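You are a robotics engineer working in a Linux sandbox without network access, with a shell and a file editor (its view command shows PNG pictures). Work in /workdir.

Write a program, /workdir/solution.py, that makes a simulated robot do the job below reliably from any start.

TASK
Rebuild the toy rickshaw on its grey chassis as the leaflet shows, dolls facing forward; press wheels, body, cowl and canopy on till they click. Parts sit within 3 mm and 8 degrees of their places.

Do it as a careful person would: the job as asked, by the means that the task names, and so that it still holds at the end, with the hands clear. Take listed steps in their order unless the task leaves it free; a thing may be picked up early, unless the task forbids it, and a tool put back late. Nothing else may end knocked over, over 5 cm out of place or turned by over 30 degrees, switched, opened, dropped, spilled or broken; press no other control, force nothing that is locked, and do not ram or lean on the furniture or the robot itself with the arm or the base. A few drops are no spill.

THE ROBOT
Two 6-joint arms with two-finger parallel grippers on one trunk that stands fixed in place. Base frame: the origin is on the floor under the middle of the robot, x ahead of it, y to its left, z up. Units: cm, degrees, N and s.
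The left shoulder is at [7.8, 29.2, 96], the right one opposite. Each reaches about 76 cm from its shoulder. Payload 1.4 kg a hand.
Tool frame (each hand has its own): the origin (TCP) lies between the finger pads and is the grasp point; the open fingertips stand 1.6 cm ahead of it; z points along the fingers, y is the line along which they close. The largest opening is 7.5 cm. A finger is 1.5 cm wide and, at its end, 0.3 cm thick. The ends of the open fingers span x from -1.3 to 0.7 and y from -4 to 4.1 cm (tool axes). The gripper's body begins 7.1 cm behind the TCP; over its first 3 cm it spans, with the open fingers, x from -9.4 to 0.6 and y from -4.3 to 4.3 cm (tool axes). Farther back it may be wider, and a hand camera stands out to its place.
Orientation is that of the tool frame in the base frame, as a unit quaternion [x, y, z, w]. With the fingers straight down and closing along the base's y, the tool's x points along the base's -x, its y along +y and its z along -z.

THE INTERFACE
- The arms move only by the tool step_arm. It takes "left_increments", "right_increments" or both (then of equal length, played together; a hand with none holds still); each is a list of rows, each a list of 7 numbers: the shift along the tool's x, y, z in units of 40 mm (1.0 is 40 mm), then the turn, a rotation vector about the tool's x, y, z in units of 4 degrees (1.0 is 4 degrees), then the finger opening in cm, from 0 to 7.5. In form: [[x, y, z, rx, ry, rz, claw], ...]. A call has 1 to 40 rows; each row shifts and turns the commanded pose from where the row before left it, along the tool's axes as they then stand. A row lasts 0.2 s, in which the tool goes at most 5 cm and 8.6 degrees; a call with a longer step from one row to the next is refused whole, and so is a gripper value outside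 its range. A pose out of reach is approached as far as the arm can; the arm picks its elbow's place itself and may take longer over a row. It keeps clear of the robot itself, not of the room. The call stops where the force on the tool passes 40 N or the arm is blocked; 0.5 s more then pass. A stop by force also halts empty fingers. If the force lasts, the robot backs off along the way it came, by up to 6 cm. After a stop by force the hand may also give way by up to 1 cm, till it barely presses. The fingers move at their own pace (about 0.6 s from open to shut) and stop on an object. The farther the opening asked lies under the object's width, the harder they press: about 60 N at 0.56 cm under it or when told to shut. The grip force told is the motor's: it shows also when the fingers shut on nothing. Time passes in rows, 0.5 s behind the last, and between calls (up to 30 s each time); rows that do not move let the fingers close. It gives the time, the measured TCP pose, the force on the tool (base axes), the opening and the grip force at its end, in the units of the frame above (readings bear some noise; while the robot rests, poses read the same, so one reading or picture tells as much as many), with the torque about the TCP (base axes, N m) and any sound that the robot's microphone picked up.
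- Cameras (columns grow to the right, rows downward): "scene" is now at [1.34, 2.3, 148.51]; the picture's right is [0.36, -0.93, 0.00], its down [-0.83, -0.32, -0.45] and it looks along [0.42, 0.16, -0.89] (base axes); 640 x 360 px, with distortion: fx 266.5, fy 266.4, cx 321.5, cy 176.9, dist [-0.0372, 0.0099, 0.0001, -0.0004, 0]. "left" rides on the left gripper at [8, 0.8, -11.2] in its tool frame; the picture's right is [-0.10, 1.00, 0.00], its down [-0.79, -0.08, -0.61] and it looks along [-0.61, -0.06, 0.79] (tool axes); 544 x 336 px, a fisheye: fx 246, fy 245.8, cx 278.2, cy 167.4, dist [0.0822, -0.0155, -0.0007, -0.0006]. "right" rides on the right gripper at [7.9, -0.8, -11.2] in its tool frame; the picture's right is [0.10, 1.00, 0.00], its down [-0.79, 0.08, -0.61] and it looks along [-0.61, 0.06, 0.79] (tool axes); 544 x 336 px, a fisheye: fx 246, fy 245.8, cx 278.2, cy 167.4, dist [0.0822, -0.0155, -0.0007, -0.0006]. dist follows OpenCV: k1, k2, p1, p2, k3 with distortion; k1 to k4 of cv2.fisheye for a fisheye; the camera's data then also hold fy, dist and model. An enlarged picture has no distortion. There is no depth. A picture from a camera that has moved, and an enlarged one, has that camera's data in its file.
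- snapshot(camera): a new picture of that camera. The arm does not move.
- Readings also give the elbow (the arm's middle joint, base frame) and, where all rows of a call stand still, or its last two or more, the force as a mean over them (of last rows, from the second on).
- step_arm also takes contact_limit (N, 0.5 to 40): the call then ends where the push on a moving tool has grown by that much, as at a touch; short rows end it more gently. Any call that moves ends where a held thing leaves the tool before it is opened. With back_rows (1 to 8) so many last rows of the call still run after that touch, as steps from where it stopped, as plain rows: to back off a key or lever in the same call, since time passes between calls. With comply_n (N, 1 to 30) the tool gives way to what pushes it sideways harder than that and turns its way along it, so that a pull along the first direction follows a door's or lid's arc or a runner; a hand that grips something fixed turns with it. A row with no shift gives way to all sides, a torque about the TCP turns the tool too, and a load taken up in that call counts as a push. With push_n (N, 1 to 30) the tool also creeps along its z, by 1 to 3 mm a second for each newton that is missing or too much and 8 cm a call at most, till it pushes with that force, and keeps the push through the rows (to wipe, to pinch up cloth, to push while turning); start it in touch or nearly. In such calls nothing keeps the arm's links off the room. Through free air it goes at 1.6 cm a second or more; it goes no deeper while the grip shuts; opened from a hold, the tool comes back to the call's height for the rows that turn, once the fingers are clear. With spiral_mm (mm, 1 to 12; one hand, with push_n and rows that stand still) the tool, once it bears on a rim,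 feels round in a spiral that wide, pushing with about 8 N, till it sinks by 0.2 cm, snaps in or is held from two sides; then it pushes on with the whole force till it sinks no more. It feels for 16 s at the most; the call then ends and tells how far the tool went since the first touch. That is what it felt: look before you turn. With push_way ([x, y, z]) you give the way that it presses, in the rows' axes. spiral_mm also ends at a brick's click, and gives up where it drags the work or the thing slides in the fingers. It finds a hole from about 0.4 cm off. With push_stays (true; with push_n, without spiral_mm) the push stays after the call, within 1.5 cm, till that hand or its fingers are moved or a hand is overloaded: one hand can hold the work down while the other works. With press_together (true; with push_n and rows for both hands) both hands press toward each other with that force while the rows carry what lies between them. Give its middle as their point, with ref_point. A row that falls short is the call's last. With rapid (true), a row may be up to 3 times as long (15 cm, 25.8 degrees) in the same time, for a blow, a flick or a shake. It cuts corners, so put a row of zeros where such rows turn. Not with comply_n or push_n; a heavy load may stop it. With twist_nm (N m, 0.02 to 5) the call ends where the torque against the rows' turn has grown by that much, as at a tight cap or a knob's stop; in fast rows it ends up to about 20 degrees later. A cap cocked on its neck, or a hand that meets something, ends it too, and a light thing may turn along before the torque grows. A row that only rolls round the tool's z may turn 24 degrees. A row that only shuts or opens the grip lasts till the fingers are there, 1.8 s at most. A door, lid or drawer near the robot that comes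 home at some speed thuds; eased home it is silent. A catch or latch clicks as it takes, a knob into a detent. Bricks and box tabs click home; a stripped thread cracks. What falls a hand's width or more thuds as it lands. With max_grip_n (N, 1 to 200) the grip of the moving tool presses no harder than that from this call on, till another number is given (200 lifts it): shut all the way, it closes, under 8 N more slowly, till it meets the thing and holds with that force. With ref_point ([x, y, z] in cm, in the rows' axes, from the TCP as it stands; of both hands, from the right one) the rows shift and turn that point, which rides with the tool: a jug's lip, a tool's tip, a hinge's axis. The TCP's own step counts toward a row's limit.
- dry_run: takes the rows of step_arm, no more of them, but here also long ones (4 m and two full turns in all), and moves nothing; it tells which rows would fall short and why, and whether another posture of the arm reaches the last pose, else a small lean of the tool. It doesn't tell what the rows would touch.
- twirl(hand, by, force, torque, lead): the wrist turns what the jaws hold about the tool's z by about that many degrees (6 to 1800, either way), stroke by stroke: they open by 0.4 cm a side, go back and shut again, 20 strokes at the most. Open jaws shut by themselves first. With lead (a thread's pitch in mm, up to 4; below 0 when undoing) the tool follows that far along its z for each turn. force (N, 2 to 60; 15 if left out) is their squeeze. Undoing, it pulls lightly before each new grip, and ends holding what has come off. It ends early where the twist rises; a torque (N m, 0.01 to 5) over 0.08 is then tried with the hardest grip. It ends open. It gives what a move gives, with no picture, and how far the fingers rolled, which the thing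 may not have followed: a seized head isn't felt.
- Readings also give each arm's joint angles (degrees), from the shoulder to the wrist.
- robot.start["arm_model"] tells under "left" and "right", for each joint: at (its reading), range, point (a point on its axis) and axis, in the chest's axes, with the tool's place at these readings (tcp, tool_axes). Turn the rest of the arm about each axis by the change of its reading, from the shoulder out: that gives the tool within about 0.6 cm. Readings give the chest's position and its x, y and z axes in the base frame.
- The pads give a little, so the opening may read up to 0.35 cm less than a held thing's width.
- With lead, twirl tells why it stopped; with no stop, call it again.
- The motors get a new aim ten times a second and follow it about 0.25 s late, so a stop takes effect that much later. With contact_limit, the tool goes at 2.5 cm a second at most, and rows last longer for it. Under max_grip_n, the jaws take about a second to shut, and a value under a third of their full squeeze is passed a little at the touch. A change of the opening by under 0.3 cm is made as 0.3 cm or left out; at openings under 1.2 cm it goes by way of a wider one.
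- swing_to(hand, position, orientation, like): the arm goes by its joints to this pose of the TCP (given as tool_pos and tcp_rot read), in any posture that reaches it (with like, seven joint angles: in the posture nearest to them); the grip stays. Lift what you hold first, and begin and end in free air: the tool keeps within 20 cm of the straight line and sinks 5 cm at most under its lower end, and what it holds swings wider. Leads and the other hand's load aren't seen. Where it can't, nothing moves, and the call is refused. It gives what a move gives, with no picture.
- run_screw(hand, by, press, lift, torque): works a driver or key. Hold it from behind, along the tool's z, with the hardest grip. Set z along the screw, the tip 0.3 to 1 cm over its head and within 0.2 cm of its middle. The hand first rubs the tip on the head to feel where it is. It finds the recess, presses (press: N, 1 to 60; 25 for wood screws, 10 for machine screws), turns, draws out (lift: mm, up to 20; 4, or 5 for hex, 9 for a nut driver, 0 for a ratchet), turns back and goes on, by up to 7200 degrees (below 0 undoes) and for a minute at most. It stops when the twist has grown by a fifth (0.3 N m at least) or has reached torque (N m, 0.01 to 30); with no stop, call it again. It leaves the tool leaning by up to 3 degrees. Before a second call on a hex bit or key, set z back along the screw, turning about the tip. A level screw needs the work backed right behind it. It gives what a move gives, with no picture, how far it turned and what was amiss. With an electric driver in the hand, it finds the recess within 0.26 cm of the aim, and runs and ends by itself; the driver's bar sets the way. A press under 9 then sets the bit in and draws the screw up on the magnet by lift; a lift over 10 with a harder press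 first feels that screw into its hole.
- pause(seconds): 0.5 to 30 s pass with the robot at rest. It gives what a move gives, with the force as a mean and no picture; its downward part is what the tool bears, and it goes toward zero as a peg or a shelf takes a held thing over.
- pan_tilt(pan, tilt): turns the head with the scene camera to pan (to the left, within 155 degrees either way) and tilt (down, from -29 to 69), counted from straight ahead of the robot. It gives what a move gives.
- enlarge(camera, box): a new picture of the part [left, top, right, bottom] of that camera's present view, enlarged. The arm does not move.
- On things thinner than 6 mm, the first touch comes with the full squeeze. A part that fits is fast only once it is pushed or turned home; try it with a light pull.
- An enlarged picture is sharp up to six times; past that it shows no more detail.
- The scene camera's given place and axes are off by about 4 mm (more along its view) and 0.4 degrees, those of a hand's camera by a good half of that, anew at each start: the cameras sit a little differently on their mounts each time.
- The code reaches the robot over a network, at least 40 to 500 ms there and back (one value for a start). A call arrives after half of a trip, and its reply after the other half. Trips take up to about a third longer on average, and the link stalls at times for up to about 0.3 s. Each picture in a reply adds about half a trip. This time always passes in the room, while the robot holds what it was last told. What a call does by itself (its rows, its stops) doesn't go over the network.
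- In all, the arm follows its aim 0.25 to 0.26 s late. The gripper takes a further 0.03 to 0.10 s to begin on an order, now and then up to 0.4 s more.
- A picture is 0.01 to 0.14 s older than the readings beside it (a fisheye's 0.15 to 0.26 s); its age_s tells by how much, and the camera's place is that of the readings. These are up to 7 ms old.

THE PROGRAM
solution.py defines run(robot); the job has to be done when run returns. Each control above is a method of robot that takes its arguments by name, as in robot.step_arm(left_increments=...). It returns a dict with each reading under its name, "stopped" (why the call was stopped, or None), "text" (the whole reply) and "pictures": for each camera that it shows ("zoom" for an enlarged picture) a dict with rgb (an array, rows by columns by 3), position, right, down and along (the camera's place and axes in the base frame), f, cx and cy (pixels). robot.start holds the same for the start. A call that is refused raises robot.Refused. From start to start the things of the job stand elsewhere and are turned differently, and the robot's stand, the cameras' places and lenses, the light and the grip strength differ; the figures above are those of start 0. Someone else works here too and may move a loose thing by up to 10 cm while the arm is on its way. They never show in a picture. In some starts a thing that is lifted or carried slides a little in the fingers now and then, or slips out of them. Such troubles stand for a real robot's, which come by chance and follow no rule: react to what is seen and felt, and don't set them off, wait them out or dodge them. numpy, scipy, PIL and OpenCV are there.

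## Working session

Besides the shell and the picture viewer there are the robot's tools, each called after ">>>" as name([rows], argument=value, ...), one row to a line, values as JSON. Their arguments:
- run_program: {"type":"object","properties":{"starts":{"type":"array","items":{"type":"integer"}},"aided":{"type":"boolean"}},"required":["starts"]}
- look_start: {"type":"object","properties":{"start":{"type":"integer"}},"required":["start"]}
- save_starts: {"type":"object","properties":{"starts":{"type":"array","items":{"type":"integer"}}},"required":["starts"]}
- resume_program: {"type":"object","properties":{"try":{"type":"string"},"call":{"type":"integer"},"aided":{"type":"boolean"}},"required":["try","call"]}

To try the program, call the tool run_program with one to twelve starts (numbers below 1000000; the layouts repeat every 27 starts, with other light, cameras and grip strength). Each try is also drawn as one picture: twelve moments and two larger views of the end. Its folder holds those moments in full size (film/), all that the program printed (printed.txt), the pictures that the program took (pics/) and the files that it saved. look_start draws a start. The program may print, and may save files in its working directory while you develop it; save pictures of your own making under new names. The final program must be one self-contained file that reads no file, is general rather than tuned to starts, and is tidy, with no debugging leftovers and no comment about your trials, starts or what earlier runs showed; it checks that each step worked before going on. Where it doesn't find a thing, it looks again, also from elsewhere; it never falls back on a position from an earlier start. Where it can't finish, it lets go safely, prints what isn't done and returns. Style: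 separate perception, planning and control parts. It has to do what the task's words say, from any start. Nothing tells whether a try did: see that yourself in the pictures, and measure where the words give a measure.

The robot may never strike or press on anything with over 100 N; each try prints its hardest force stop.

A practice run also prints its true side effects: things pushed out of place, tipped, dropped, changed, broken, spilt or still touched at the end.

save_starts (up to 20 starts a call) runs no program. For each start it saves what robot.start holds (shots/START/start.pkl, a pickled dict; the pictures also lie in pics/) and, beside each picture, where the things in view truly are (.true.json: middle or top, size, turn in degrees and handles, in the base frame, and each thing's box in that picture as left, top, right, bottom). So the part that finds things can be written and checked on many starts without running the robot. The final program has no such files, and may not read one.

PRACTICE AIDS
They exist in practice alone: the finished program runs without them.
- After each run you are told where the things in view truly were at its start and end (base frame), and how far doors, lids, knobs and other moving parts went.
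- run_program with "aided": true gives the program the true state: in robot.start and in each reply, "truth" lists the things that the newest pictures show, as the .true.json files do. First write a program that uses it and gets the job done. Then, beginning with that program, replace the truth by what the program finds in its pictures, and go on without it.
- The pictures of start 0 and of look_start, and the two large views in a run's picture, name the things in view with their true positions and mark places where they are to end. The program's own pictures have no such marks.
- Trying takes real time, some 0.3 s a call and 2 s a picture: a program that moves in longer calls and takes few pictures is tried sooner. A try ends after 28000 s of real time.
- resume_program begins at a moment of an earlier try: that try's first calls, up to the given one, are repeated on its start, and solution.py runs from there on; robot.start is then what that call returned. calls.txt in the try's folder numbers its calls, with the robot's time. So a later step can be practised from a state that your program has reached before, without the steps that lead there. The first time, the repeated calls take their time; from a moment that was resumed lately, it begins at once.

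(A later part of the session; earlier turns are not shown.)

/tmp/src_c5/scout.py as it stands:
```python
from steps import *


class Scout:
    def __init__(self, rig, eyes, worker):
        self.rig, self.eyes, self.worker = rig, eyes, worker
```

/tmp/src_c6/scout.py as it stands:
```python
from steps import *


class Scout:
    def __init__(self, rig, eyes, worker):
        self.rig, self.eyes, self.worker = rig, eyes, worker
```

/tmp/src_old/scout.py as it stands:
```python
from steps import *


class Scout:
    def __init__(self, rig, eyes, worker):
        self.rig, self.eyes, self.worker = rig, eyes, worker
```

```bash
cd /workdir; cat src/scout.py
```

```text
import functools
import numpy as np
from scipy.ndimage import gaussian_filter
from geo import *
from spot import *
from steps import *


class Finder:
    """Goes through one overview of a hand: checks the known things in it and seeks the lost ones."""

    def __init__(self, eyes, hand, point):
        self.rig, self.eyes, self.hand = eyes.rig, eyes, hand
        self.view = Overview(hand.picture(point, 0.62 * norm(point - hand.camera.pose[:3, 3])), *self.expected())

    def expected(self, but=()):
        """The table, and the things whose places are well known, as the camera should see them."""
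        seen = inv(self.hand.camera.pose)
        return seen @ self.rig.table.pose, [(thing.shape, seen @ thing.pose) for thing in self.rig.scenery if thing not in but
                                            and self.vagueness(thing) < 0.6 + thing.shape.reach / 20]

    def vagueness(self, thing):
        return np.sqrt(np.linalg.eigvalsh(self.rig.belief.doubt(self.hand.camera, thing)[:3, :3])[-1])

    def go_through(self):
        loose = sorted((thing for thing in self.rig.things if not thing.holder and thing.shape.lines is None),
                       key=lambda thing: -thing.shape.reach)
        traced = self.trace(LEAFLET, np.arange(-40, 41, 4), 0.32), self.trace(TRAY, np.arange(0, 180, 5), 0.32)
        for thing in loose:
            if thing.found and thing.parent is self.rig.table:
                self.check(thing)
        for index, thing in enumerate(loose):
            if not thing.found and all(other.found for other in loose[:index] if other.shape is thing.shape):
                self.seek(thing)
        if not traced[1]:
            self.trace(TRAY, np.arange(0, 180, 5), 0.32)
        self.view.update(*self.expected())

    def trace(self, shape, headings, least):
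        """Finds the leaflet or the trays; tells whether one was seen."""
        rig, camera, left = self.rig, self.hand.camera, [thing for thing in self.rig.things if thing.shape is shape]
        self.view.update(*self.expected(left))
        taken, traces = [], self.view.traces(shape, headings)
        for (merit, t), (next_best, _) in zip(traces, traces[1:]):
            if merit + 0.6 * (merit - next_best) < least or not left or any(norm((t - other)[:3, 3]) < 22 for other in taken):
                continue
            taken.append(t)
            thing = min(left, key=lambda thing: norm((thing.pose - camera.pose @ t)[:3, 3]) if thing.found else 22)
            left.remove(thing)
            t = shape.nearest_alike(t, inv(camera.pose) @ thing.pose)
            noise = np.sqrt(0.5 / merit) * np.array([(0.3, 0.3, 0.5), (1.5, 1.5, 1)])
            if thing.found and rig.belief.surprise(camera, thing, t, *noise) < 5:
                rig.belief.tell(camera, thing, t, *noise)
            elif not thing.found or merit > 1.2 * least:
                self.enter(thing, t, spread(*noise))
                settle(rig, thing)
        return bool(taken)

    def enter(self, thing, t, covariance):
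        thing.place(self.hand.camera, t, covariance)
        thing.attach(self.rig.table)
        thing.found = True

    def is_near(self, thing, points):
        """Which points on the table may be where a thing was last seen."""
        return norm((points - apply(thing.local, thing.shape.middle))[:, :2]) < 1.5 + 3 * self.vagueness(thing)

    def twins(self, thing):
        return [other for other in self.rig.things if other.shape is thing.shape and other is not thing and other.found
                and not other.holder]

    def check(self, thing):
        """Measures a thing that is in sight. If it is not clearly where it should be, it is recognised anew."""
        camera, belief = self.hand.camera, self.rig.belief
        self.view.update(*self.expected(thing.members))
        if not self.in_sight(thing.shape, inv(camera.pose) @ thing.pose, 0.8):
            return
        picture = self.vagueness(thing) < 0.6 and self.hand.picture(thing.middle, thing.shape.reach + 2)
        clear = thing.sure and picture and self.eyes.fit(picture, self.hand, thing).agreement > 0.85
        fit = not clear and (picture or not self.twins(thing)) and self.recognise(thing, functools.partial(self.is_near, thing))
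        if fit:
            fit.pose = thing.shape.nearest_alike(fit.pose, inv(camera.pose) @ thing.pose)
            if belief.surprise(camera, thing, fit.pose, 0.4, (4, 4, 90 if thing.shape.round else 4)) < 4:
                thing.sure |= fit.sure
            elif fit.sure or not thing.sure or fit.merit > 0.72 and self.eyes.fit(fit.picture, self.hand, thing).agreement < fit.agreement - 0.1:
                return self.take_in(thing, fit)
            else:
                fit = None
        if picture:
            doubted = not (thing.sure or fit) and self.eyes.fit(picture, self.hand, thing).agreement < 0.75
            thing.found = not doubted and self.eyes.take_in(picture, self.hand, thing) is not False
        elif fit:
            thing.loosen(spread(0, (0, 0, 90 * thing.shape.round)))
            belief.absorb(camera, thing, fit)

    def seek(self, thing):
        def likely(points):
            taken = [self.is_near(twin, points) for twin in self.twins(thing)]
            return (distances_out(self.rig, points).min(0) < 70) & (points[:, 0] > 15) & ~np.any(taken, 0)

        self.view.update(*self.expected())
        fit = self.recognise(thing, likely)
        if fit:
            self.take_in(thing, fit)

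    def take_in(self, thing, fit):
        self.enter(thing, fit.pose, spread(2, 20))
        self.rig.belief.absorb(self.hand.camera, thing, fit)
        thing.sure = fit.sure
        settle(self.rig, thing)

    def in_sight(self, shape, t, share):
        points, lens = apply(t, shape.skin[:, :3]), self.hand.lens
        return np.mean(self.view.shows(points) & lens.inside(lens.pixels(points))) > share

    def recognise(self, thing, likely):
        """Enlarges the places that look most like a thing with all that sits on it; gives the fit that proves it there."""
        shape = functools.reduce(lambda whole, part: whole.joined(part.shape, inv(thing.pose) @ part.pose), thing.members[1:], thing.shape)
        view, camera, fits = self.view, self.hand.camera, []
        places = [view.guesses(shape, ray) for ray in view.spots(shape, likely, 8)]
        places = [guesses for guesses in places if guesses[0][0] > 0.27 and self.in_sight(shape, guesses[0][1], 0.6)]
        for guesses in sorted(places, key=lambda guesses: -guesses[0][0])[:3]:
            picture = self.hand.picture(apply(camera.pose @ guesses[0][1], shape.middle), shape.reach + 2)
            fits.append(view.proof(picture, shape, guesses, self.rig.belief.doubt(camera, self.rig.table)))
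            if fits[-1] and fits[-1].merit > 0.78:
                break
        return max(filter(None, fits), key=lambda fit: fit.merit, default=None)


def settle(rig, thing):
    """Takes in that a thing lies flat on the table or in a tray, if it looks so."""
    trays = [tray for tray in rig.things if tray.shape is TRAY and tray.found]
    beyond = min((np.max(np.abs(apply(inv(tray.pose) @ thing.pose, thing.shape.corners)[:, :2]) - TRAY.high[:2], 1) for tray in trays),
                 key=np.min, default=np.ones(1))
    if thing.shape.lines is not None or beyond.min() > 0 and len(trays) == 2:
        height, cm, degrees = 0, 0.03, 0.5
    elif beyond.max() < 0:
        height, cm, degrees = TRAY_FLOOR, 0.03, 0.5
    else:
        height, cm, degrees = TRAY_FLOOR / 2 + 0.4 * (beyond.min() < 0), 0.35, 3
    foot, steadiness = max(((thing.free_spin() @ inv(rest), steadiness) for rest, steadiness in thing.shape.rests),
                           key=lambda entry: (thing.local @ entry[0])[2, 2])
    now, degrees = thing.local @ foot, max(degrees, 4 * (5 < steadiness < 10))
    flat = shift(*now[:2, 3], height) @ turn("z", heading(now[:3, 0]))
    if thing.shape.lines is not None or rig.belief.surprise(rig.table, thing, flat, (30, 30, 0.15 + cm), (1 + degrees, 1 + degrees, 90), foot) < 3.5:
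        rig.belief.tell(rig.table, thing, flat, (30, 30, cm), (degrees, degrees, 90), foot)


class Scout:
    """Chooses where the hands look, till everything is found."""

    def __init__(self, rig, eyes, worker):
        self.rig, self.eyes, self.worker = rig, eyes, worker
        for name, shape in (("leaflet", LEAFLET), ("tray", TRAY), ("tray", TRAY), ("block", BLOCK)):
            Thing(rig, name, shape)
        self.looks = []

    @property
    def lost(self):
        return [thing for thing in self.rig.things if not thing.found and thing.shape is not BLOCK]

    def survey(self):
        """Finds the things and the table's extent. Both hands look at the middle, so that they agree on it."""
        rig = self.rig
        self.search()
        found = [thing for thing in rig.things if thing.found and thing.shape is not LEAFLET]
        if not found:
            raise Trouble("nothing is found on the table")
        brinks = []
        for hand in rig.hands:
            points = np.vstack([apply(thing.local, thing.shape.corners) for thing in found])
            finder = self.look(hand, np.r_[(points.min(0) + points.max(0))[:2] / 2 - (4, 0), rig.level], lambda sights: 12 * (1 + sights[:, 2]))
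            brinks.append(finder and Overview(hand.picture(), *finder.expected()).brink(points))
        rig.ground, rig.fences = bounds(rig, points, [brink for brink in brinks if brink is not None])
        self.search()

    def search(self, thorough=False):
        """Looks where lost things are likeliest, from ever other sides; if thorough, at the whole table."""
        rig, unseen = self.rig, np.ones(GROUND.shape[:2])
        for tray in rig.things:
            if tray.shape is TRAY and any(thing.parent and norm(thing.middle - tray.middle) < 17 for thing in self.lost):
                tray.found = False
        sought = set(self.lost)
        for count in range(10):
            wanted = [thing for thing in self.lost if thing.shape.pinches or count < 5]
            if not wanted and not (thorough and np.mean(unseen[rig.ground > 0]) > 0.25 and count < 5):
                self.confirm()
                wanted = [thing for thing in self.lost if thing.shape.pinches]
                if not wanted:
                    break
            ground = np.dstack([GROUND, np.full(unseen.shape, rig.level + 1)])
            screens = self.screens()
            odds = unseen * lying_odds(rig, wanted, ground, screens)
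            point = ground[np.unravel_index(gaussian_filter(odds, 7, mode="constant").argmax(), odds.shape)]
            nearby = odds * np.exp(-(norm(ground - point) / 12) ** 2) * np.random.default_rng(0).uniform(size=odds.shape)
            spots = ground.reshape(-1, 3)[np.argsort(-nearby, None)[:24]]
            for hand in self.hands_for(point):
                finder = self.look(hand, point, lambda sights: 12 * (1 + sights[:, 2]) + 8 * hidden(spots, sights, screens))
                if finder:
                    unseen[finder.view.shows(apply(inv(hand.camera.pose), ground), 25)] *= 0.05
                    break
            unseen[norm(ground - point) < 10] *= 0.7
            sought.update(self.lost)
        for thing in sought:
            if thing.found:
                settle(rig, thing)
            for part in thing.members[1:] if not thing.found else ():
                part.found = False

    def confirm(self):
        """Looks from near and from the side at the things that might lie otherwise than they seemed to."""
        for thing in [thing for thing in self.rig.things if thing.shape.pinches] * 2:
            if thing.found and not thing.sure:
                points, screens = apply(thing.pose, thing.shape.skin[::8, :3]), self.screens(thing)
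                lengthwise = thing.pose[:3, np.argmax(thing.shape.high - thing.shape.low)]
                any(self.look(hand, thing.middle, lambda sights: 12 * (sights[:, 2] + 0.6) ** 2 + 2 * (sights @ lengthwise) ** 2
                              + 10 * hidden(points, sights, screens), thing.shape.reach + np.array([20, 25, 31]))
                    for hand in self.hands_for(thing.middle))
        for thing in self.rig.things:
            thing.sure = True

    def screens(self, but=None):
        return [(thing.shape, thing.pose) for thing in self.rig.scenery if isinstance(thing, Thing) and not thing.holder and thing is not but]

    def hands_for(self, point):
        return sorted(self.rig.hands, key=lambda hand: norm((point - hand.chain.base)[:2]) + 25 * bool(hand.load))

    def look(self, hand, point, wish, distances=(44, 38, 50, 30)):
        """Looks at a point from a new side and goes through what is seen; gives None if the hand can't get there."""
        self.get_ready(hand, point)
        if not self.worker.view(hand, point, lambda sights: wish(sights) + self.staleness(point, sights), distances):
            return None
        self.looks.append((point, unit(point - hand.camera.pose[:3, 3])))
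        finder = Finder(self.eyes, hand, point)
        finder.go_through()
        return finder

    def get_ready(self, hand, point):
        """Clears the room over a point for a hand, and shuts its fingers so that they hide less."""
        column = np.array([(*point[:2], point[2] + height, 12) for height in (10, 25, 40)])
        for each in self.rig.hands:
            self.worker.rise(each)
        if gap_between(Room(hand).mate, column) < 4:
            self.worker.make_way(self.rig.other(hand), column)
        hand.claw = 0

    def staleness(self, point, sights):
        """What it costs to look at a point as it has been looked at lately."""
        return sum(3 * np.exp(-(norm(point - earlier) / 10) ** 2 - (angle_to(sights, sight) / 22) ** 2) for earlier, sight in self.looks[-8:])

    def peer(self, hand, thing):
        """Brings a hand to a new and open sight of a thing from near; tells whether it could."""
        points, screens = apply(thing.pose, thing.shape.skin[::8, :3]), self.screens(thing)
        self.worker.rise(hand)
        if not self.worker.view(hand, thing.middle, lambda sights: 6 * (sights[:, 2] + 0.5) ** 2 + 10 * hidden(points, sights, screens)
                                + self.staleness(thing.middle, sights)):
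            return False
        self.looks.append((thing.middle, unit(thing.middle - hand.camera.pose[:3, 3])))
        return True

    def face(self, doll):
        """Finds which way a doll faces: from its sides, and best from its front."""
        merits, spins, hand, screens = 0, turn("z", np.arange(0, 360, 4)), self.hands_for(doll.middle)[0], self.screens(doll)
        self.get_ready(hand, doll.middle)
        for count in range(3):
            head = apply(doll.pose, HEAD)
            if not self.worker.view(hand, head, lambda sights: 12 * (sights[:, 2] + 0.45) ** 2 + 12 * hidden(head[None], sights, screens)
                                    + 3 * count * (sights @ doll.pose[:3, 0]) + self.staleness(head, sights)):
                continue
            self.looks.append((head, unit(head - hand.camera.pose[:3, 3])))
            picture = hand.picture(doll.middle, 4)
            doll.loosen(spread(0, (0, 0, 15)))
            if not self.eyes.take_in(picture, hand, doll):
                doll.found = False
                raise Trouble(f"the {doll.name} is not where it was")
            merits += facing(picture, doll.shape, inv(hand.camera.pose) @ doll.pose @ spins, self.eyes.others(hand, doll))
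            doll.reframe(spins[merits.argmax()])
            merits = np.roll(merits, -merits.argmax())
            doll.loosen(spread(0, (0, 0, 5)))
            self.eyes.take_in(picture, hand, doll)
            if count and self.looks[-1][1] @ doll.pose[:3, 0] < -0.4:
                break
```

```bash
cd /workdir; cat src/parts.py src/belief.py
```

```text
import functools
from shapes import *


def peg(x, y, low, top, colour):
    return lathe([(0.29, low), (0.29, top - 0.15), (0.18, top)], colour, (x, y, 0), sides=12)


def stub(x, inner, outer):
    return lathe([(0.25, inner), (0.25, outer - 0.12), (0.16, outer)], "steel", (x, 0, 0.7), "y", 12, 0.3)


def bevelled(x, y, z, colour, bevel=0.15):
    """A key that narrows at its top."""
    return Solid([*box(x, y, (z[0], z[1] - bevel), colour).points,
                  *box((x[0] + bevel, x[1] - bevel), y - bevel, z, colour).points], colour)


def arch(x, z, inner, outer, y, colour):
    angles = np.radians(np.linspace(25, 155, 7))
    return [slab([(x + r * np.cos(a), z + r * np.sin(a)) for a in pair for r in (inner, outer)], y, colour)
            for pair in zip(angles, angles[1:])]


def dome(radius, low, colour, at, axis="z", rings=7, sides=20, trust=1.0):
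    """The part of a ball that lies more than `low` beyond its middle."""
    angles = np.linspace(np.arcsin(low / radius), 1.53, rings)
    return lathe(zip(radius * np.cos(angles), radius * np.sin(angles)), colour, at, axis, sides, trust)


HEAD = (0, 0, 3.235)


def doll(colour):
    return Shape([lathe([(0.86, 0), (0.89, 0.3), (0.89, 1.8), (0.67, 2.3), (0.3, 2.55)], colour, sides=24),
                  dome(0.825, -0.8, "skin", HEAD, rings=12), dome(0.85, 0.41, "hair", HEAD, rings=5),
                  dome(0.845, -0.16, "hair", HEAD, "x").moved(turn("z", 180)),
                  *mirrored(dome(0.107, -0.09, "hair", (0.72, 0.28, 3.3), "x", 4, 6, 0.5))], across(1.2, 1.78, 0), round_=True)


def across(height, width, cost):
    """Pinches from all sides of something round."""
    return [((0, 0, height), (np.cos(a), np.sin(a), 0), width, cost) for a in np.radians(range(0, 180, 30))]


CHASSIS = Shape([
    box((0, 12.9), 2.5, (0, 1.2), "grey", 0.03), box((12.9, 15.5), 0.365, (0.02, 1.2), "black"),
    box((-0.28, 0), 2.38, (0.28, 0.81), "black"), bevelled((8.5, 9.27), 0.84, (1.2, 1.93), "grey"),
    *mirrored(stub(2.82, 2.5, 3.3), stub(14.73, 0.365, 1.19), peg(3.52, 1.3, 1.2, 2, "grey"), peg(12.01, 1.3, 1.2, 2, "grey"))],
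    [((x, 0, 0.6), "y", 5.0, abs(x - 7.5) / 4) for x in (1.0, 4.8, 6.0, 7.2, 8.6, 10.2, 11.6)])
WHEEL = Shape([lathe([(1.55, 0), (1.7, 0.22), (1.7, 0.87), (1.55, 1.02)], "black", sides=32),
               lathe([(1.1, 0.9), (1.1, 1.025)], "hub", sides=24, trust=0.5),
               lathe([(0.3, -0.005), (0.3, 0.1)], "hole", sides=12, trust=0.7)],
              across(0.55, 3.4, 0), alike=0, round_=True)
BODY = Shape([
    box(3.5, 2.5, (0, 0.9), "black"), box((-3.5, -3.14), 2.5, (0.9, 3.2), "black"),
    box((3.15, 3.5), 2.5, (0.9, 2.4), "black"), box((-3.76, -3.5), 2.76, (2.45, 2.7), "black"),
    box((-0.09, 0.21), 0.8, (0.9, 1.5), "black"), box((-3.53, -3.5), 1.02, (1.04, 1.79), "yellow"),
    *mirrored(slab([(-3.5, 0.9), (-3.5, 3.2), (0.81, 3.2), (1.41, 2.0), (1.41, 0.9)], (2.14, 2.5), "black"),
              slab([(1.41, 0.9), (1.41, 1.37), (3.15, 2.4), (3.5, 2.4), (3.5, 0.9)], (2.14, 2.5), "black"),
              box((-3.5, 0.6), (2.5, 2.76), (2.45, 2.7), "black"), *arch(-0.7, -0.485, 2.02, 2.24, (2.5, 3.71), "black"),
              box((-3.56, -3.5), (1.4, 2.25), (1.15, 2.0), "red"))],
    [((-0.3, 0, 2.57), "y", 5.52, 0), ((2.7, 0, 0.9), "y", 5.0, 2), ((3.325, 0, 1.8), "x", 0.35, 3),
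     ((-3.2, 1.9, 1.6), "z", 3.2, 4), ((-3.2, -1.9, 1.6), "z", 3.2, 4)])
COWL = Shape([
    box((-1.5, 0.9), 2.5, (0, 2.68), "black"), lathe([(0.29, 2.66), (0.29, 2.685)], "hole", (-0.9, 0, 0), sides=12),
    *mirrored(lathe([(0.425, 0.9), (0.34, 1.03), (0.13, 1.09)], "lamp", (0, 2.01, 1.975), "x", 12)),
    slab([(0.9, 1.48), (0.9, 1.77), (2.53, 1.87), (3.72, 1.57), (4.19, 1.18)], 1.59, "orange")],
    [((-0.2, 0, 1.6), "y", 5.0, 0), ((-0.3, 0, 2.3), "x", 2.4, 2), *(((-0.3, y, 1.34), "z", 2.68, 2) for y in (-1.7, 0, 1.7))])
SEAT = Shape([box(1.2, 1.49, (0, 1.99), "brown", 0.08), box((-1.49, -1.11), 1.49, (0.92, 3.2), "brown", 0.12),
              peg(0, 0, 1.99, 2.79, "brown")],
             [((-0.1, 0, 1.4), "y", 2.98, 0), ((-0.15, 0, 1.5), "x", 2.69, 1), ((-1.3, 0, 2.7), "x", 0.38, 3)])
BENCH = Shape([box((-1.83, 1.06), 2.05, (0, 1.3), "red", 0.16), box((-1.83, -1.12), 2.05, (1.27, 4.03), "red", 0.22),
               peg(0, 0, 1.3, 2.09, "red")],
              [((-1.475, 0, 3.2), "y", 4.1, 0), ((-0.4, 0, 0.65), "y", 4.1, 0.5), ((-1.475, 0, 3.2), "x", 0.71, 0.5),
               ((0, 1.3, 0.65), "z", 1.3, 2), ((0, -1.3, 0.65), "z", 1.3, 2)])
HANDLEBAR = Shape([lathe([(0.15, -0.9), (0.245, -0.77), (0.245, 0)], "steel", sides=12, trust=0.5),
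                   lathe([(0.495, 0), (0.495, 1.21)], "lead"), lathe([(0.317, -1.8), (0.317, 1.8)], "lead", (0, 0, 1.51), "y", 12)],
                  [*(((x, 0, 1.5), "y", 3.4, 0.5 + 5 * abs(x)) for x in (-0.15, 0, 0.15)), ((0, 0, 1.5), "x", 0.62, 1.5),
                   ((0, 0, 0.65), "x", 0.98, 0), ((0, 0, 0.55), "y", 0.98, 1.5), ((0, 0, 0.45), "z", 2.7, 3),
                   *(((0, y, 1.5), "z", 0.62, abs(y)) for y in (-1.5, -1.15, 1.15, 1.5))], alike=2)
DRIVER, PASSENGER = doll("green"), doll("pink")
QUARTER = np.radians(np.linspace(0, 90, 6))


def roof_rib(x, low, top):
    return [(x, side * y, z) for side in (-1, 1)
            for y, z in [(2.85, low), *zip(1.98 + 0.87 * np.cos(QUARTER), top - 0.69 + 0.69 * np.sin(QUARTER))]]


def screen_frame(low, top, y):
    return slab([(6.6 - 0.107 * z - back, z) for z in (low, top) for back in (0, 0.54)], y, "orange")


CANOPY = Shape([
    Solid([*(p for a in QUARTER for p in roof_rib(-5.13 - 1.47 * np.cos(a), 4, 4.54 + 1.07 * np.sin(a))),
           *roof_rib(-2.55, 4, 5.61)], "orange"),
    Solid([*roof_rib(-2.55, 4.8, 5.61), *roof_rib(4.9, 4.8, 5.61), *roof_rib(6.17, 4.69, 5.42)], "orange"),
    box((-6.6, -6.35), 2.6, (0, 4), "orange"), box((-6.62, -6.6), 1.4, (2.17, 3.57), "lead"),
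    screen_frame(0, 0.67, 2.13), screen_frame(4.52, 5, 2.13), bevelled((-2.65, -0.85), 0.4, (5.61, 6.4), "orange"),
    *mirrored(box((-6.6, -2.55), (2.6, 2.85), (0, 4), "orange"), screen_frame(0, 5, (2.13, 2.5)))],
    [((-1.0, 0, 4.85), "y", 5.65, 1.5), ((-3.2, 0, 4.0), "y", 5.65, 0), ((2.5, 0, 4.85), "y", 5.65, 3.6),
     ((-1.75, 0, 6.0), "x", 1.8, 2.5), ((-1.75, 0, 6.0), "y", 0.8, 2.5), *(((-4.3, y, 2.8), "z", 5.61, 3) for y in (-1.7, 1.7))])
SUITCASE = Shape([box(1.9, 1.3, (0, 1.59), "blue", 0.1), box((1.24, 1.58), 1.315, (0.06, 1.62), "strap"),
                  box((-1.58, -1.24), 1.315, (0.06, 1.62), "strap")],
                 [*(((0, 0, z), axis, width, cost) for axis, width in (("y", 2.6), ("x", 3.8)) for z, cost in ((0.85, 0), (1.38, 4))),
                  ((0, 0, 0.795), "z", 1.59, 1)], alike=2)
BLOCK = Shape([box(0.9, 0.9, (0, 1.2), "wood")], alike=4)
PAGE = shift(z=0.2) @ turn("y", 30)
LEAFLET = Shape([slab([(0, 0), (19.3, 0), (15.1, 26.5), (0, 0.2)], 21, "paper")], spacing=1.0, lines=drawn(
    -1, *(apply(PAGE, [(0, -20, z), (0, 20, z)]) for z in (-0.16, 0.72, 9.56, 18.32, 27.12)),
    *(apply(PAGE, [(0, y, 1), (0, y, 27)]) for y in (-20.24, -10.16, 0, 10.16, 20.24))),
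    prints=[(colour, apply(PAGE, [(0, y, z) for y, z in spots])) for colour, spots in (
        ("blue", [(5.1, 5.4), (-3.9, 7.9), (-13.3, 4.5), (1.1, 8.6)]),
        ("orange", [(15.6, 6.4), (-5.8, 6.8), (-1.9, 6), (-7.6, 3), (-11.3, 4.5), (-16, 4.5), (-19, 4.6), (14.7, 13.7)]),
        ("black", [(16.3, 14.3), (-13.5, 23.3), (-2.5, 3.6), (8.7, 20.2), (3.8, 23.4), (-8.8, 21.8)]))])
TRAY_FLOOR = 0.4
TRAY = Shape([box(15.4, 10.9, (0, TRAY_FLOOR), "floor", trust=0), *mirrored(box(15.5, (10.6, 11), (0, 1.55), "table")),
              box((15.1, 15.5), 11, (0, 1.55), "table"), box((-15.5, -15.1), 11, (0, 1.55), "table")], alike=2, spacing=1.0,
             lines=drawn(1, *([(-14, y, 1.5), (14, y, 1.5)] for y in (-10.8, 10.8)), *([(x, -9.5, 1.5), (x, 9.5, 1.5)] for x in (-15.3, 15.3))))

BASE_PLATE = Shape([box((-20, 18), 38, (78, 86.5), "black", trust=0)])
UNSEEN = Shape([box((20, 120), 100, (0, 12), "black", trust=0), box((52, 120), 100, (0, 30), "black", trust=0),
                *mirrored(box((0, 120), (58, 100), (0, 80), "black", trust=0))])
WALL = Shape([box((0, 60), 150, (0, 80), "black", trust=0)])
MAST = Shape([box((-12, 0), 4, (86, 150), "black", trust=0)])

FINGER_SECTIONS = [  # z; then x and the inner and outer y of the front edge; then those of the back edge
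    (1.52, 0.5, 0, 0.05, -0.25, 0.05, 0.1), (1.3, 0.65, 0, 0.25, -0.54, 0, 0.27), (0, 0.68, 0, 0.44, -1.7, 0, 0.49),
    (-1.5, 0.66, 0, 0.73, -3.06, 0.08, 0.76), (-3, 0.67, 0.16, 1.34, -4.39, 0.17, 1.41),
    (-4.5, 0.66, 0.21, 1.97, -6.18, 0.32, 1.66), (-6.2, 0.66, 0.43, 2.58, -9.14, 0.3, 1.5)]


@functools.lru_cache(maxsize=64)
def gripper(width):
    """The hand at an opening, in the tool frame."""
    rings = [[(xf, width / 2 + a, z), (xf, width / 2 + b, z), (xb, width / 2 + c, z), (xb, width / 2 + d, z)]
             for z, xf, a, b, xb, c, d in FINGER_SECTIONS]
    pieces = [Solid(a + b, "finger", trust=float(a[0][2] > -2)) for a, b in zip(rings, rings[1:])]
    return Shape([*mirrored(*pieces), box((-9.4, 0.7), 5.5, (-10, -6.2), "finger", trust=0)], spacing=0.3)
import numpy as np
from geo import *
from vision import *


class Belief:
    """One Gaussian over the errors of the arms, the cameras and the things: an extended Kalman filter."""

    def __init__(self):
        self.nodes, self.covariance = [], np.zeros((0, 0))

    def enrol(self, node, covariance):
        start, size = len(self.covariance), len(covariance)
        self.covariance = np.pad(self.covariance, (0, size))
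        self.covariance[start:, start:] = covariance
        self.nodes.append(node)
        return slice(start, start + size)

    def slope(self, a, b):
        """How the pose of `b` as seen from `a` (None: the room) changes with the errors, in the axes of `b`."""
        return b.slope() if a is None else b.slope() - adjoint(inv(b.pose) @ a.pose) @ a.slope()

    def doubt(self, a, b):
        slope = self.slope(a, b)
        return slope @ self.covariance @ slope.T

    def _correct(self, a, b, at, target, noise, information):
        """Moves frame `at` on `b` toward `target` in `a`, as far as the covariances and `noise` let it."""
        total = np.zeros(len(self.covariance))
        for _ in range(3):
            slope = adjoint(inv(at)) @ self.slope(a, b)
            shared = self.covariance @ slope.T
            prior = slope @ shared + noise
            miss = pose_twist(inv(b.pose @ at) @ (target if a is None else a.pose @ target))
            step = shared @ np.linalg.solve(prior, miss + slope @ total) - total
            for node in self.nodes:
                node.nudge(step[node.span])
            total += step
        weight = np.linalg.inv(prior) if information is None else np.linalg.solve(np.eye(6) + information @ prior,
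                                                                                  information)
        self.covariance -= shared @ weight @ shared.T
        self.covariance = (self.covariance + self.covariance.T) / 2

    def tell(self, a, b, expected, cm, degrees, at=np.eye(4)):
        """Takes in that frame `at` on `b` lies at `expected` in `a`, within these spreads."""
        self._correct(a, b, at, expected, spread(cm, degrees), None)

    def surprise(self, a, b, expected, cm, degrees, at=np.eye(4)):
        """By how many standard deviations such a tale differs from the belief."""
        lever, miss = adjoint(inv(at)), pose_twist(inv(b.pose @ at) @ a.pose @ expected)
        return np.sqrt(miss @ np.linalg.solve(lever @ self.doubt(a, b) @ lever.T + spread(cm, degrees), miss))

    def absorb(self, camera, thing, fit):
        sight = inv(fit.pose)[:3, 3]
        depth = np.r_[unit(sight), 0, 0, 0] * 0.02 * max(norm(sight) - 24, 0)
        self._correct(camera, thing, np.eye(4), fit.pose, FIT_NOISE + np.outer(depth, depth), fit.information)


FIT_NOISE = spread(0.012, 0.2)


class Frame:
    """A pose that is fixed to a parent (None: the room) and known only within some spread."""

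    def __init__(self, belief, parent, local, cm, degrees):
        self.belief, self.parent, self.local = belief, parent, local
        self.span = belief.enrol(self, spread(cm, degrees))

    @property
    def pose(self):
        return self.local if self.parent is None else self.parent.pose @ self.local

    def slope(self):
        slope = np.zeros((6, len(self.belief.covariance)))
        if self.parent is not None:
            slope = adjoint(inv(self.local)) @ self.parent.slope()
        slope[:, self.span] += np.eye(6)
        return slope

    def nudge(self, step):
        self.local = self.local @ twist_pose(step)

    def _restate(self, slope):
        change = np.eye(len(self.belief.covariance))
        change[self.span] = slope
        self.belief.covariance = change @ self.belief.covariance @ change.T

    def attach(self, parent):
        """From now on it moves with `parent`."""
        self._restate(self.belief.slope(parent, self))
        self.parent, self.local = parent, self.pose if parent is None else inv(parent.pose) @ self.pose

    def reframe(self, t):
        """It has turned out to lie at `t` of where it was thought."""
        self._restate(adjoint(inv(t)) @ np.eye(len(self.belief.covariance))[self.span])
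        self.local = self.local @ t

    def loosen(self, covariance):
        """It may have moved by so much."""
        self.belief.covariance[self.span, self.span] += covariance

    def place(self, parent, local, covariance):
        """Forgets what was known and starts from a new guess."""
        self.belief.covariance[self.span] = self.belief.covariance[:, self.span] = 0
        self.parent, self.local = parent, local
        self.loosen(covariance)


class Wrist:
    """The true pose of a tool. It differs from the read one by each joint's offset, its give under the arm's weight
    and its play, by the first joint's backlash, and by a wobble. Play and wobble are forgotten as the arm moves on."""

    OFFSET, GIVE, PLAY = [1.5, 1.5, 1.5, 2, 2, 3], [0, 0.1, 0.1, 0.4, 0.4, 0.4], [0.05, 0.03, 0.03, 0.06, 0.1, 0.1]
    VARIANCE = np.r_[np.radians([*OFFSET, *GIVE, *PLAY]) ** 2, np.diag(spread(0.2, 0.5))]
    BACKLASH = 0.12

    def __init__(self, belief, chain, read, joints):
        self.belief, self.chain, self.read, self.joints = belief, chain, read, joints
        self.errors, self.lag = np.zeros(24), 0.0
        self.span = belief.enrol(self, np.diag(self.VARIANCE))
        self.nudge(0)

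    def _true_joints(self, joints, errors, lag):
        give = errors[6:12] * self.chain.weight_torques(joints)
        return joints + np.degrees(errors[:6] + give + errors[12:18]) + lag * np.eye(6)[0]

    def _error(self, joints, errors, lag):
        return inv(self.chain.pose(joints)) @ self.chain.pose(self._true_joints(joints, errors, lag)) @ twist_pose(errors[18:])

    def nudge(self, step):
        self.errors = self.errors + step
        self.true_joints = self._true_joints(self.joints, self.errors, self.lag)
        self.pose = self.read @ self._error(self.joints, self.errors, self.lag)

    def slope(self):
        tool, points, axes = self.chain.forward(self.true_joints)
        turns = np.hstack([np.cross(axes, tool[:3, 3] - points) @ tool[:3, :3], axes @ tool[:3, :3]]).T
        slope = np.zeros((6, len(self.belief.covariance)))
        slope[:, self.span] = np.hstack([turns, turns * self.chain.weight_torques(self.joints), turns, np.eye(6)])
        return slope

    def _kept(self, read, joints):
        """The shares of the errors that are left after a move to these readings."""
        way = np.linalg.norm(read[:3, 3] - self.read[:3, 3]) / 30 + angle_between(read, self.read) / 60
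        play = np.exp(-np.abs(joints - self.joints) / 0.25 - min(0.3, 10 * way))
        return np.r_[np.ones(12), play, np.full(6, np.exp(-(way / 0.7) ** 2 - 0.03 * way - 0.0003))]

    def as_read(self, goal):
        """What the motors will read when the tool truly stands at `goal`."""
        now, then = self.chain.inverse(np.array([self.pose, goal]))
        lag = np.clip(self.lag - 4 * (then - now)[0], -self.BACKLASH, self.BACKLASH)
        left = self.errors * self._kept(goal @ inv(self.pose) @ self.read, self.joints + then - now)
        return goal @ inv(self._error(2 * then - self._true_joints(then, left, lag), left, lag))

    def moved_to(self, read, joints, passed=()):
        """Takes in new readings, and the poses that the motors have passed on the way to them."""
        swings = self.chain.inverse(np.array([self.read, *passed, read]))[:, 0]
        behind = swings - swings[-1]
        last = np.r_[behind[0], behind[np.abs(behind) > 3 * self.BACKLASH]][-1]
        kept, covariance = self._kept(read, joints), self.belief.covariance
        self.read, self.joints, self.lag = read, joints, np.clip(self.lag + last, -self.BACKLASH, self.BACKLASH)
        covariance[self.span] *= kept[:, None]
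        covariance[:, self.span] *= kept
        covariance[self.span, self.span] += np.diag((1 - kept ** 2) * self.VARIANCE)
        self.nudge(self.errors * (kept - 1))

    def loosen(self, covariance):
        """A load may have bent the arm by so much more than its motors tell."""
        wobble = slice(self.span.stop - 6, self.span.stop)
        self.belief.covariance[wobble, wobble] += covariance
```

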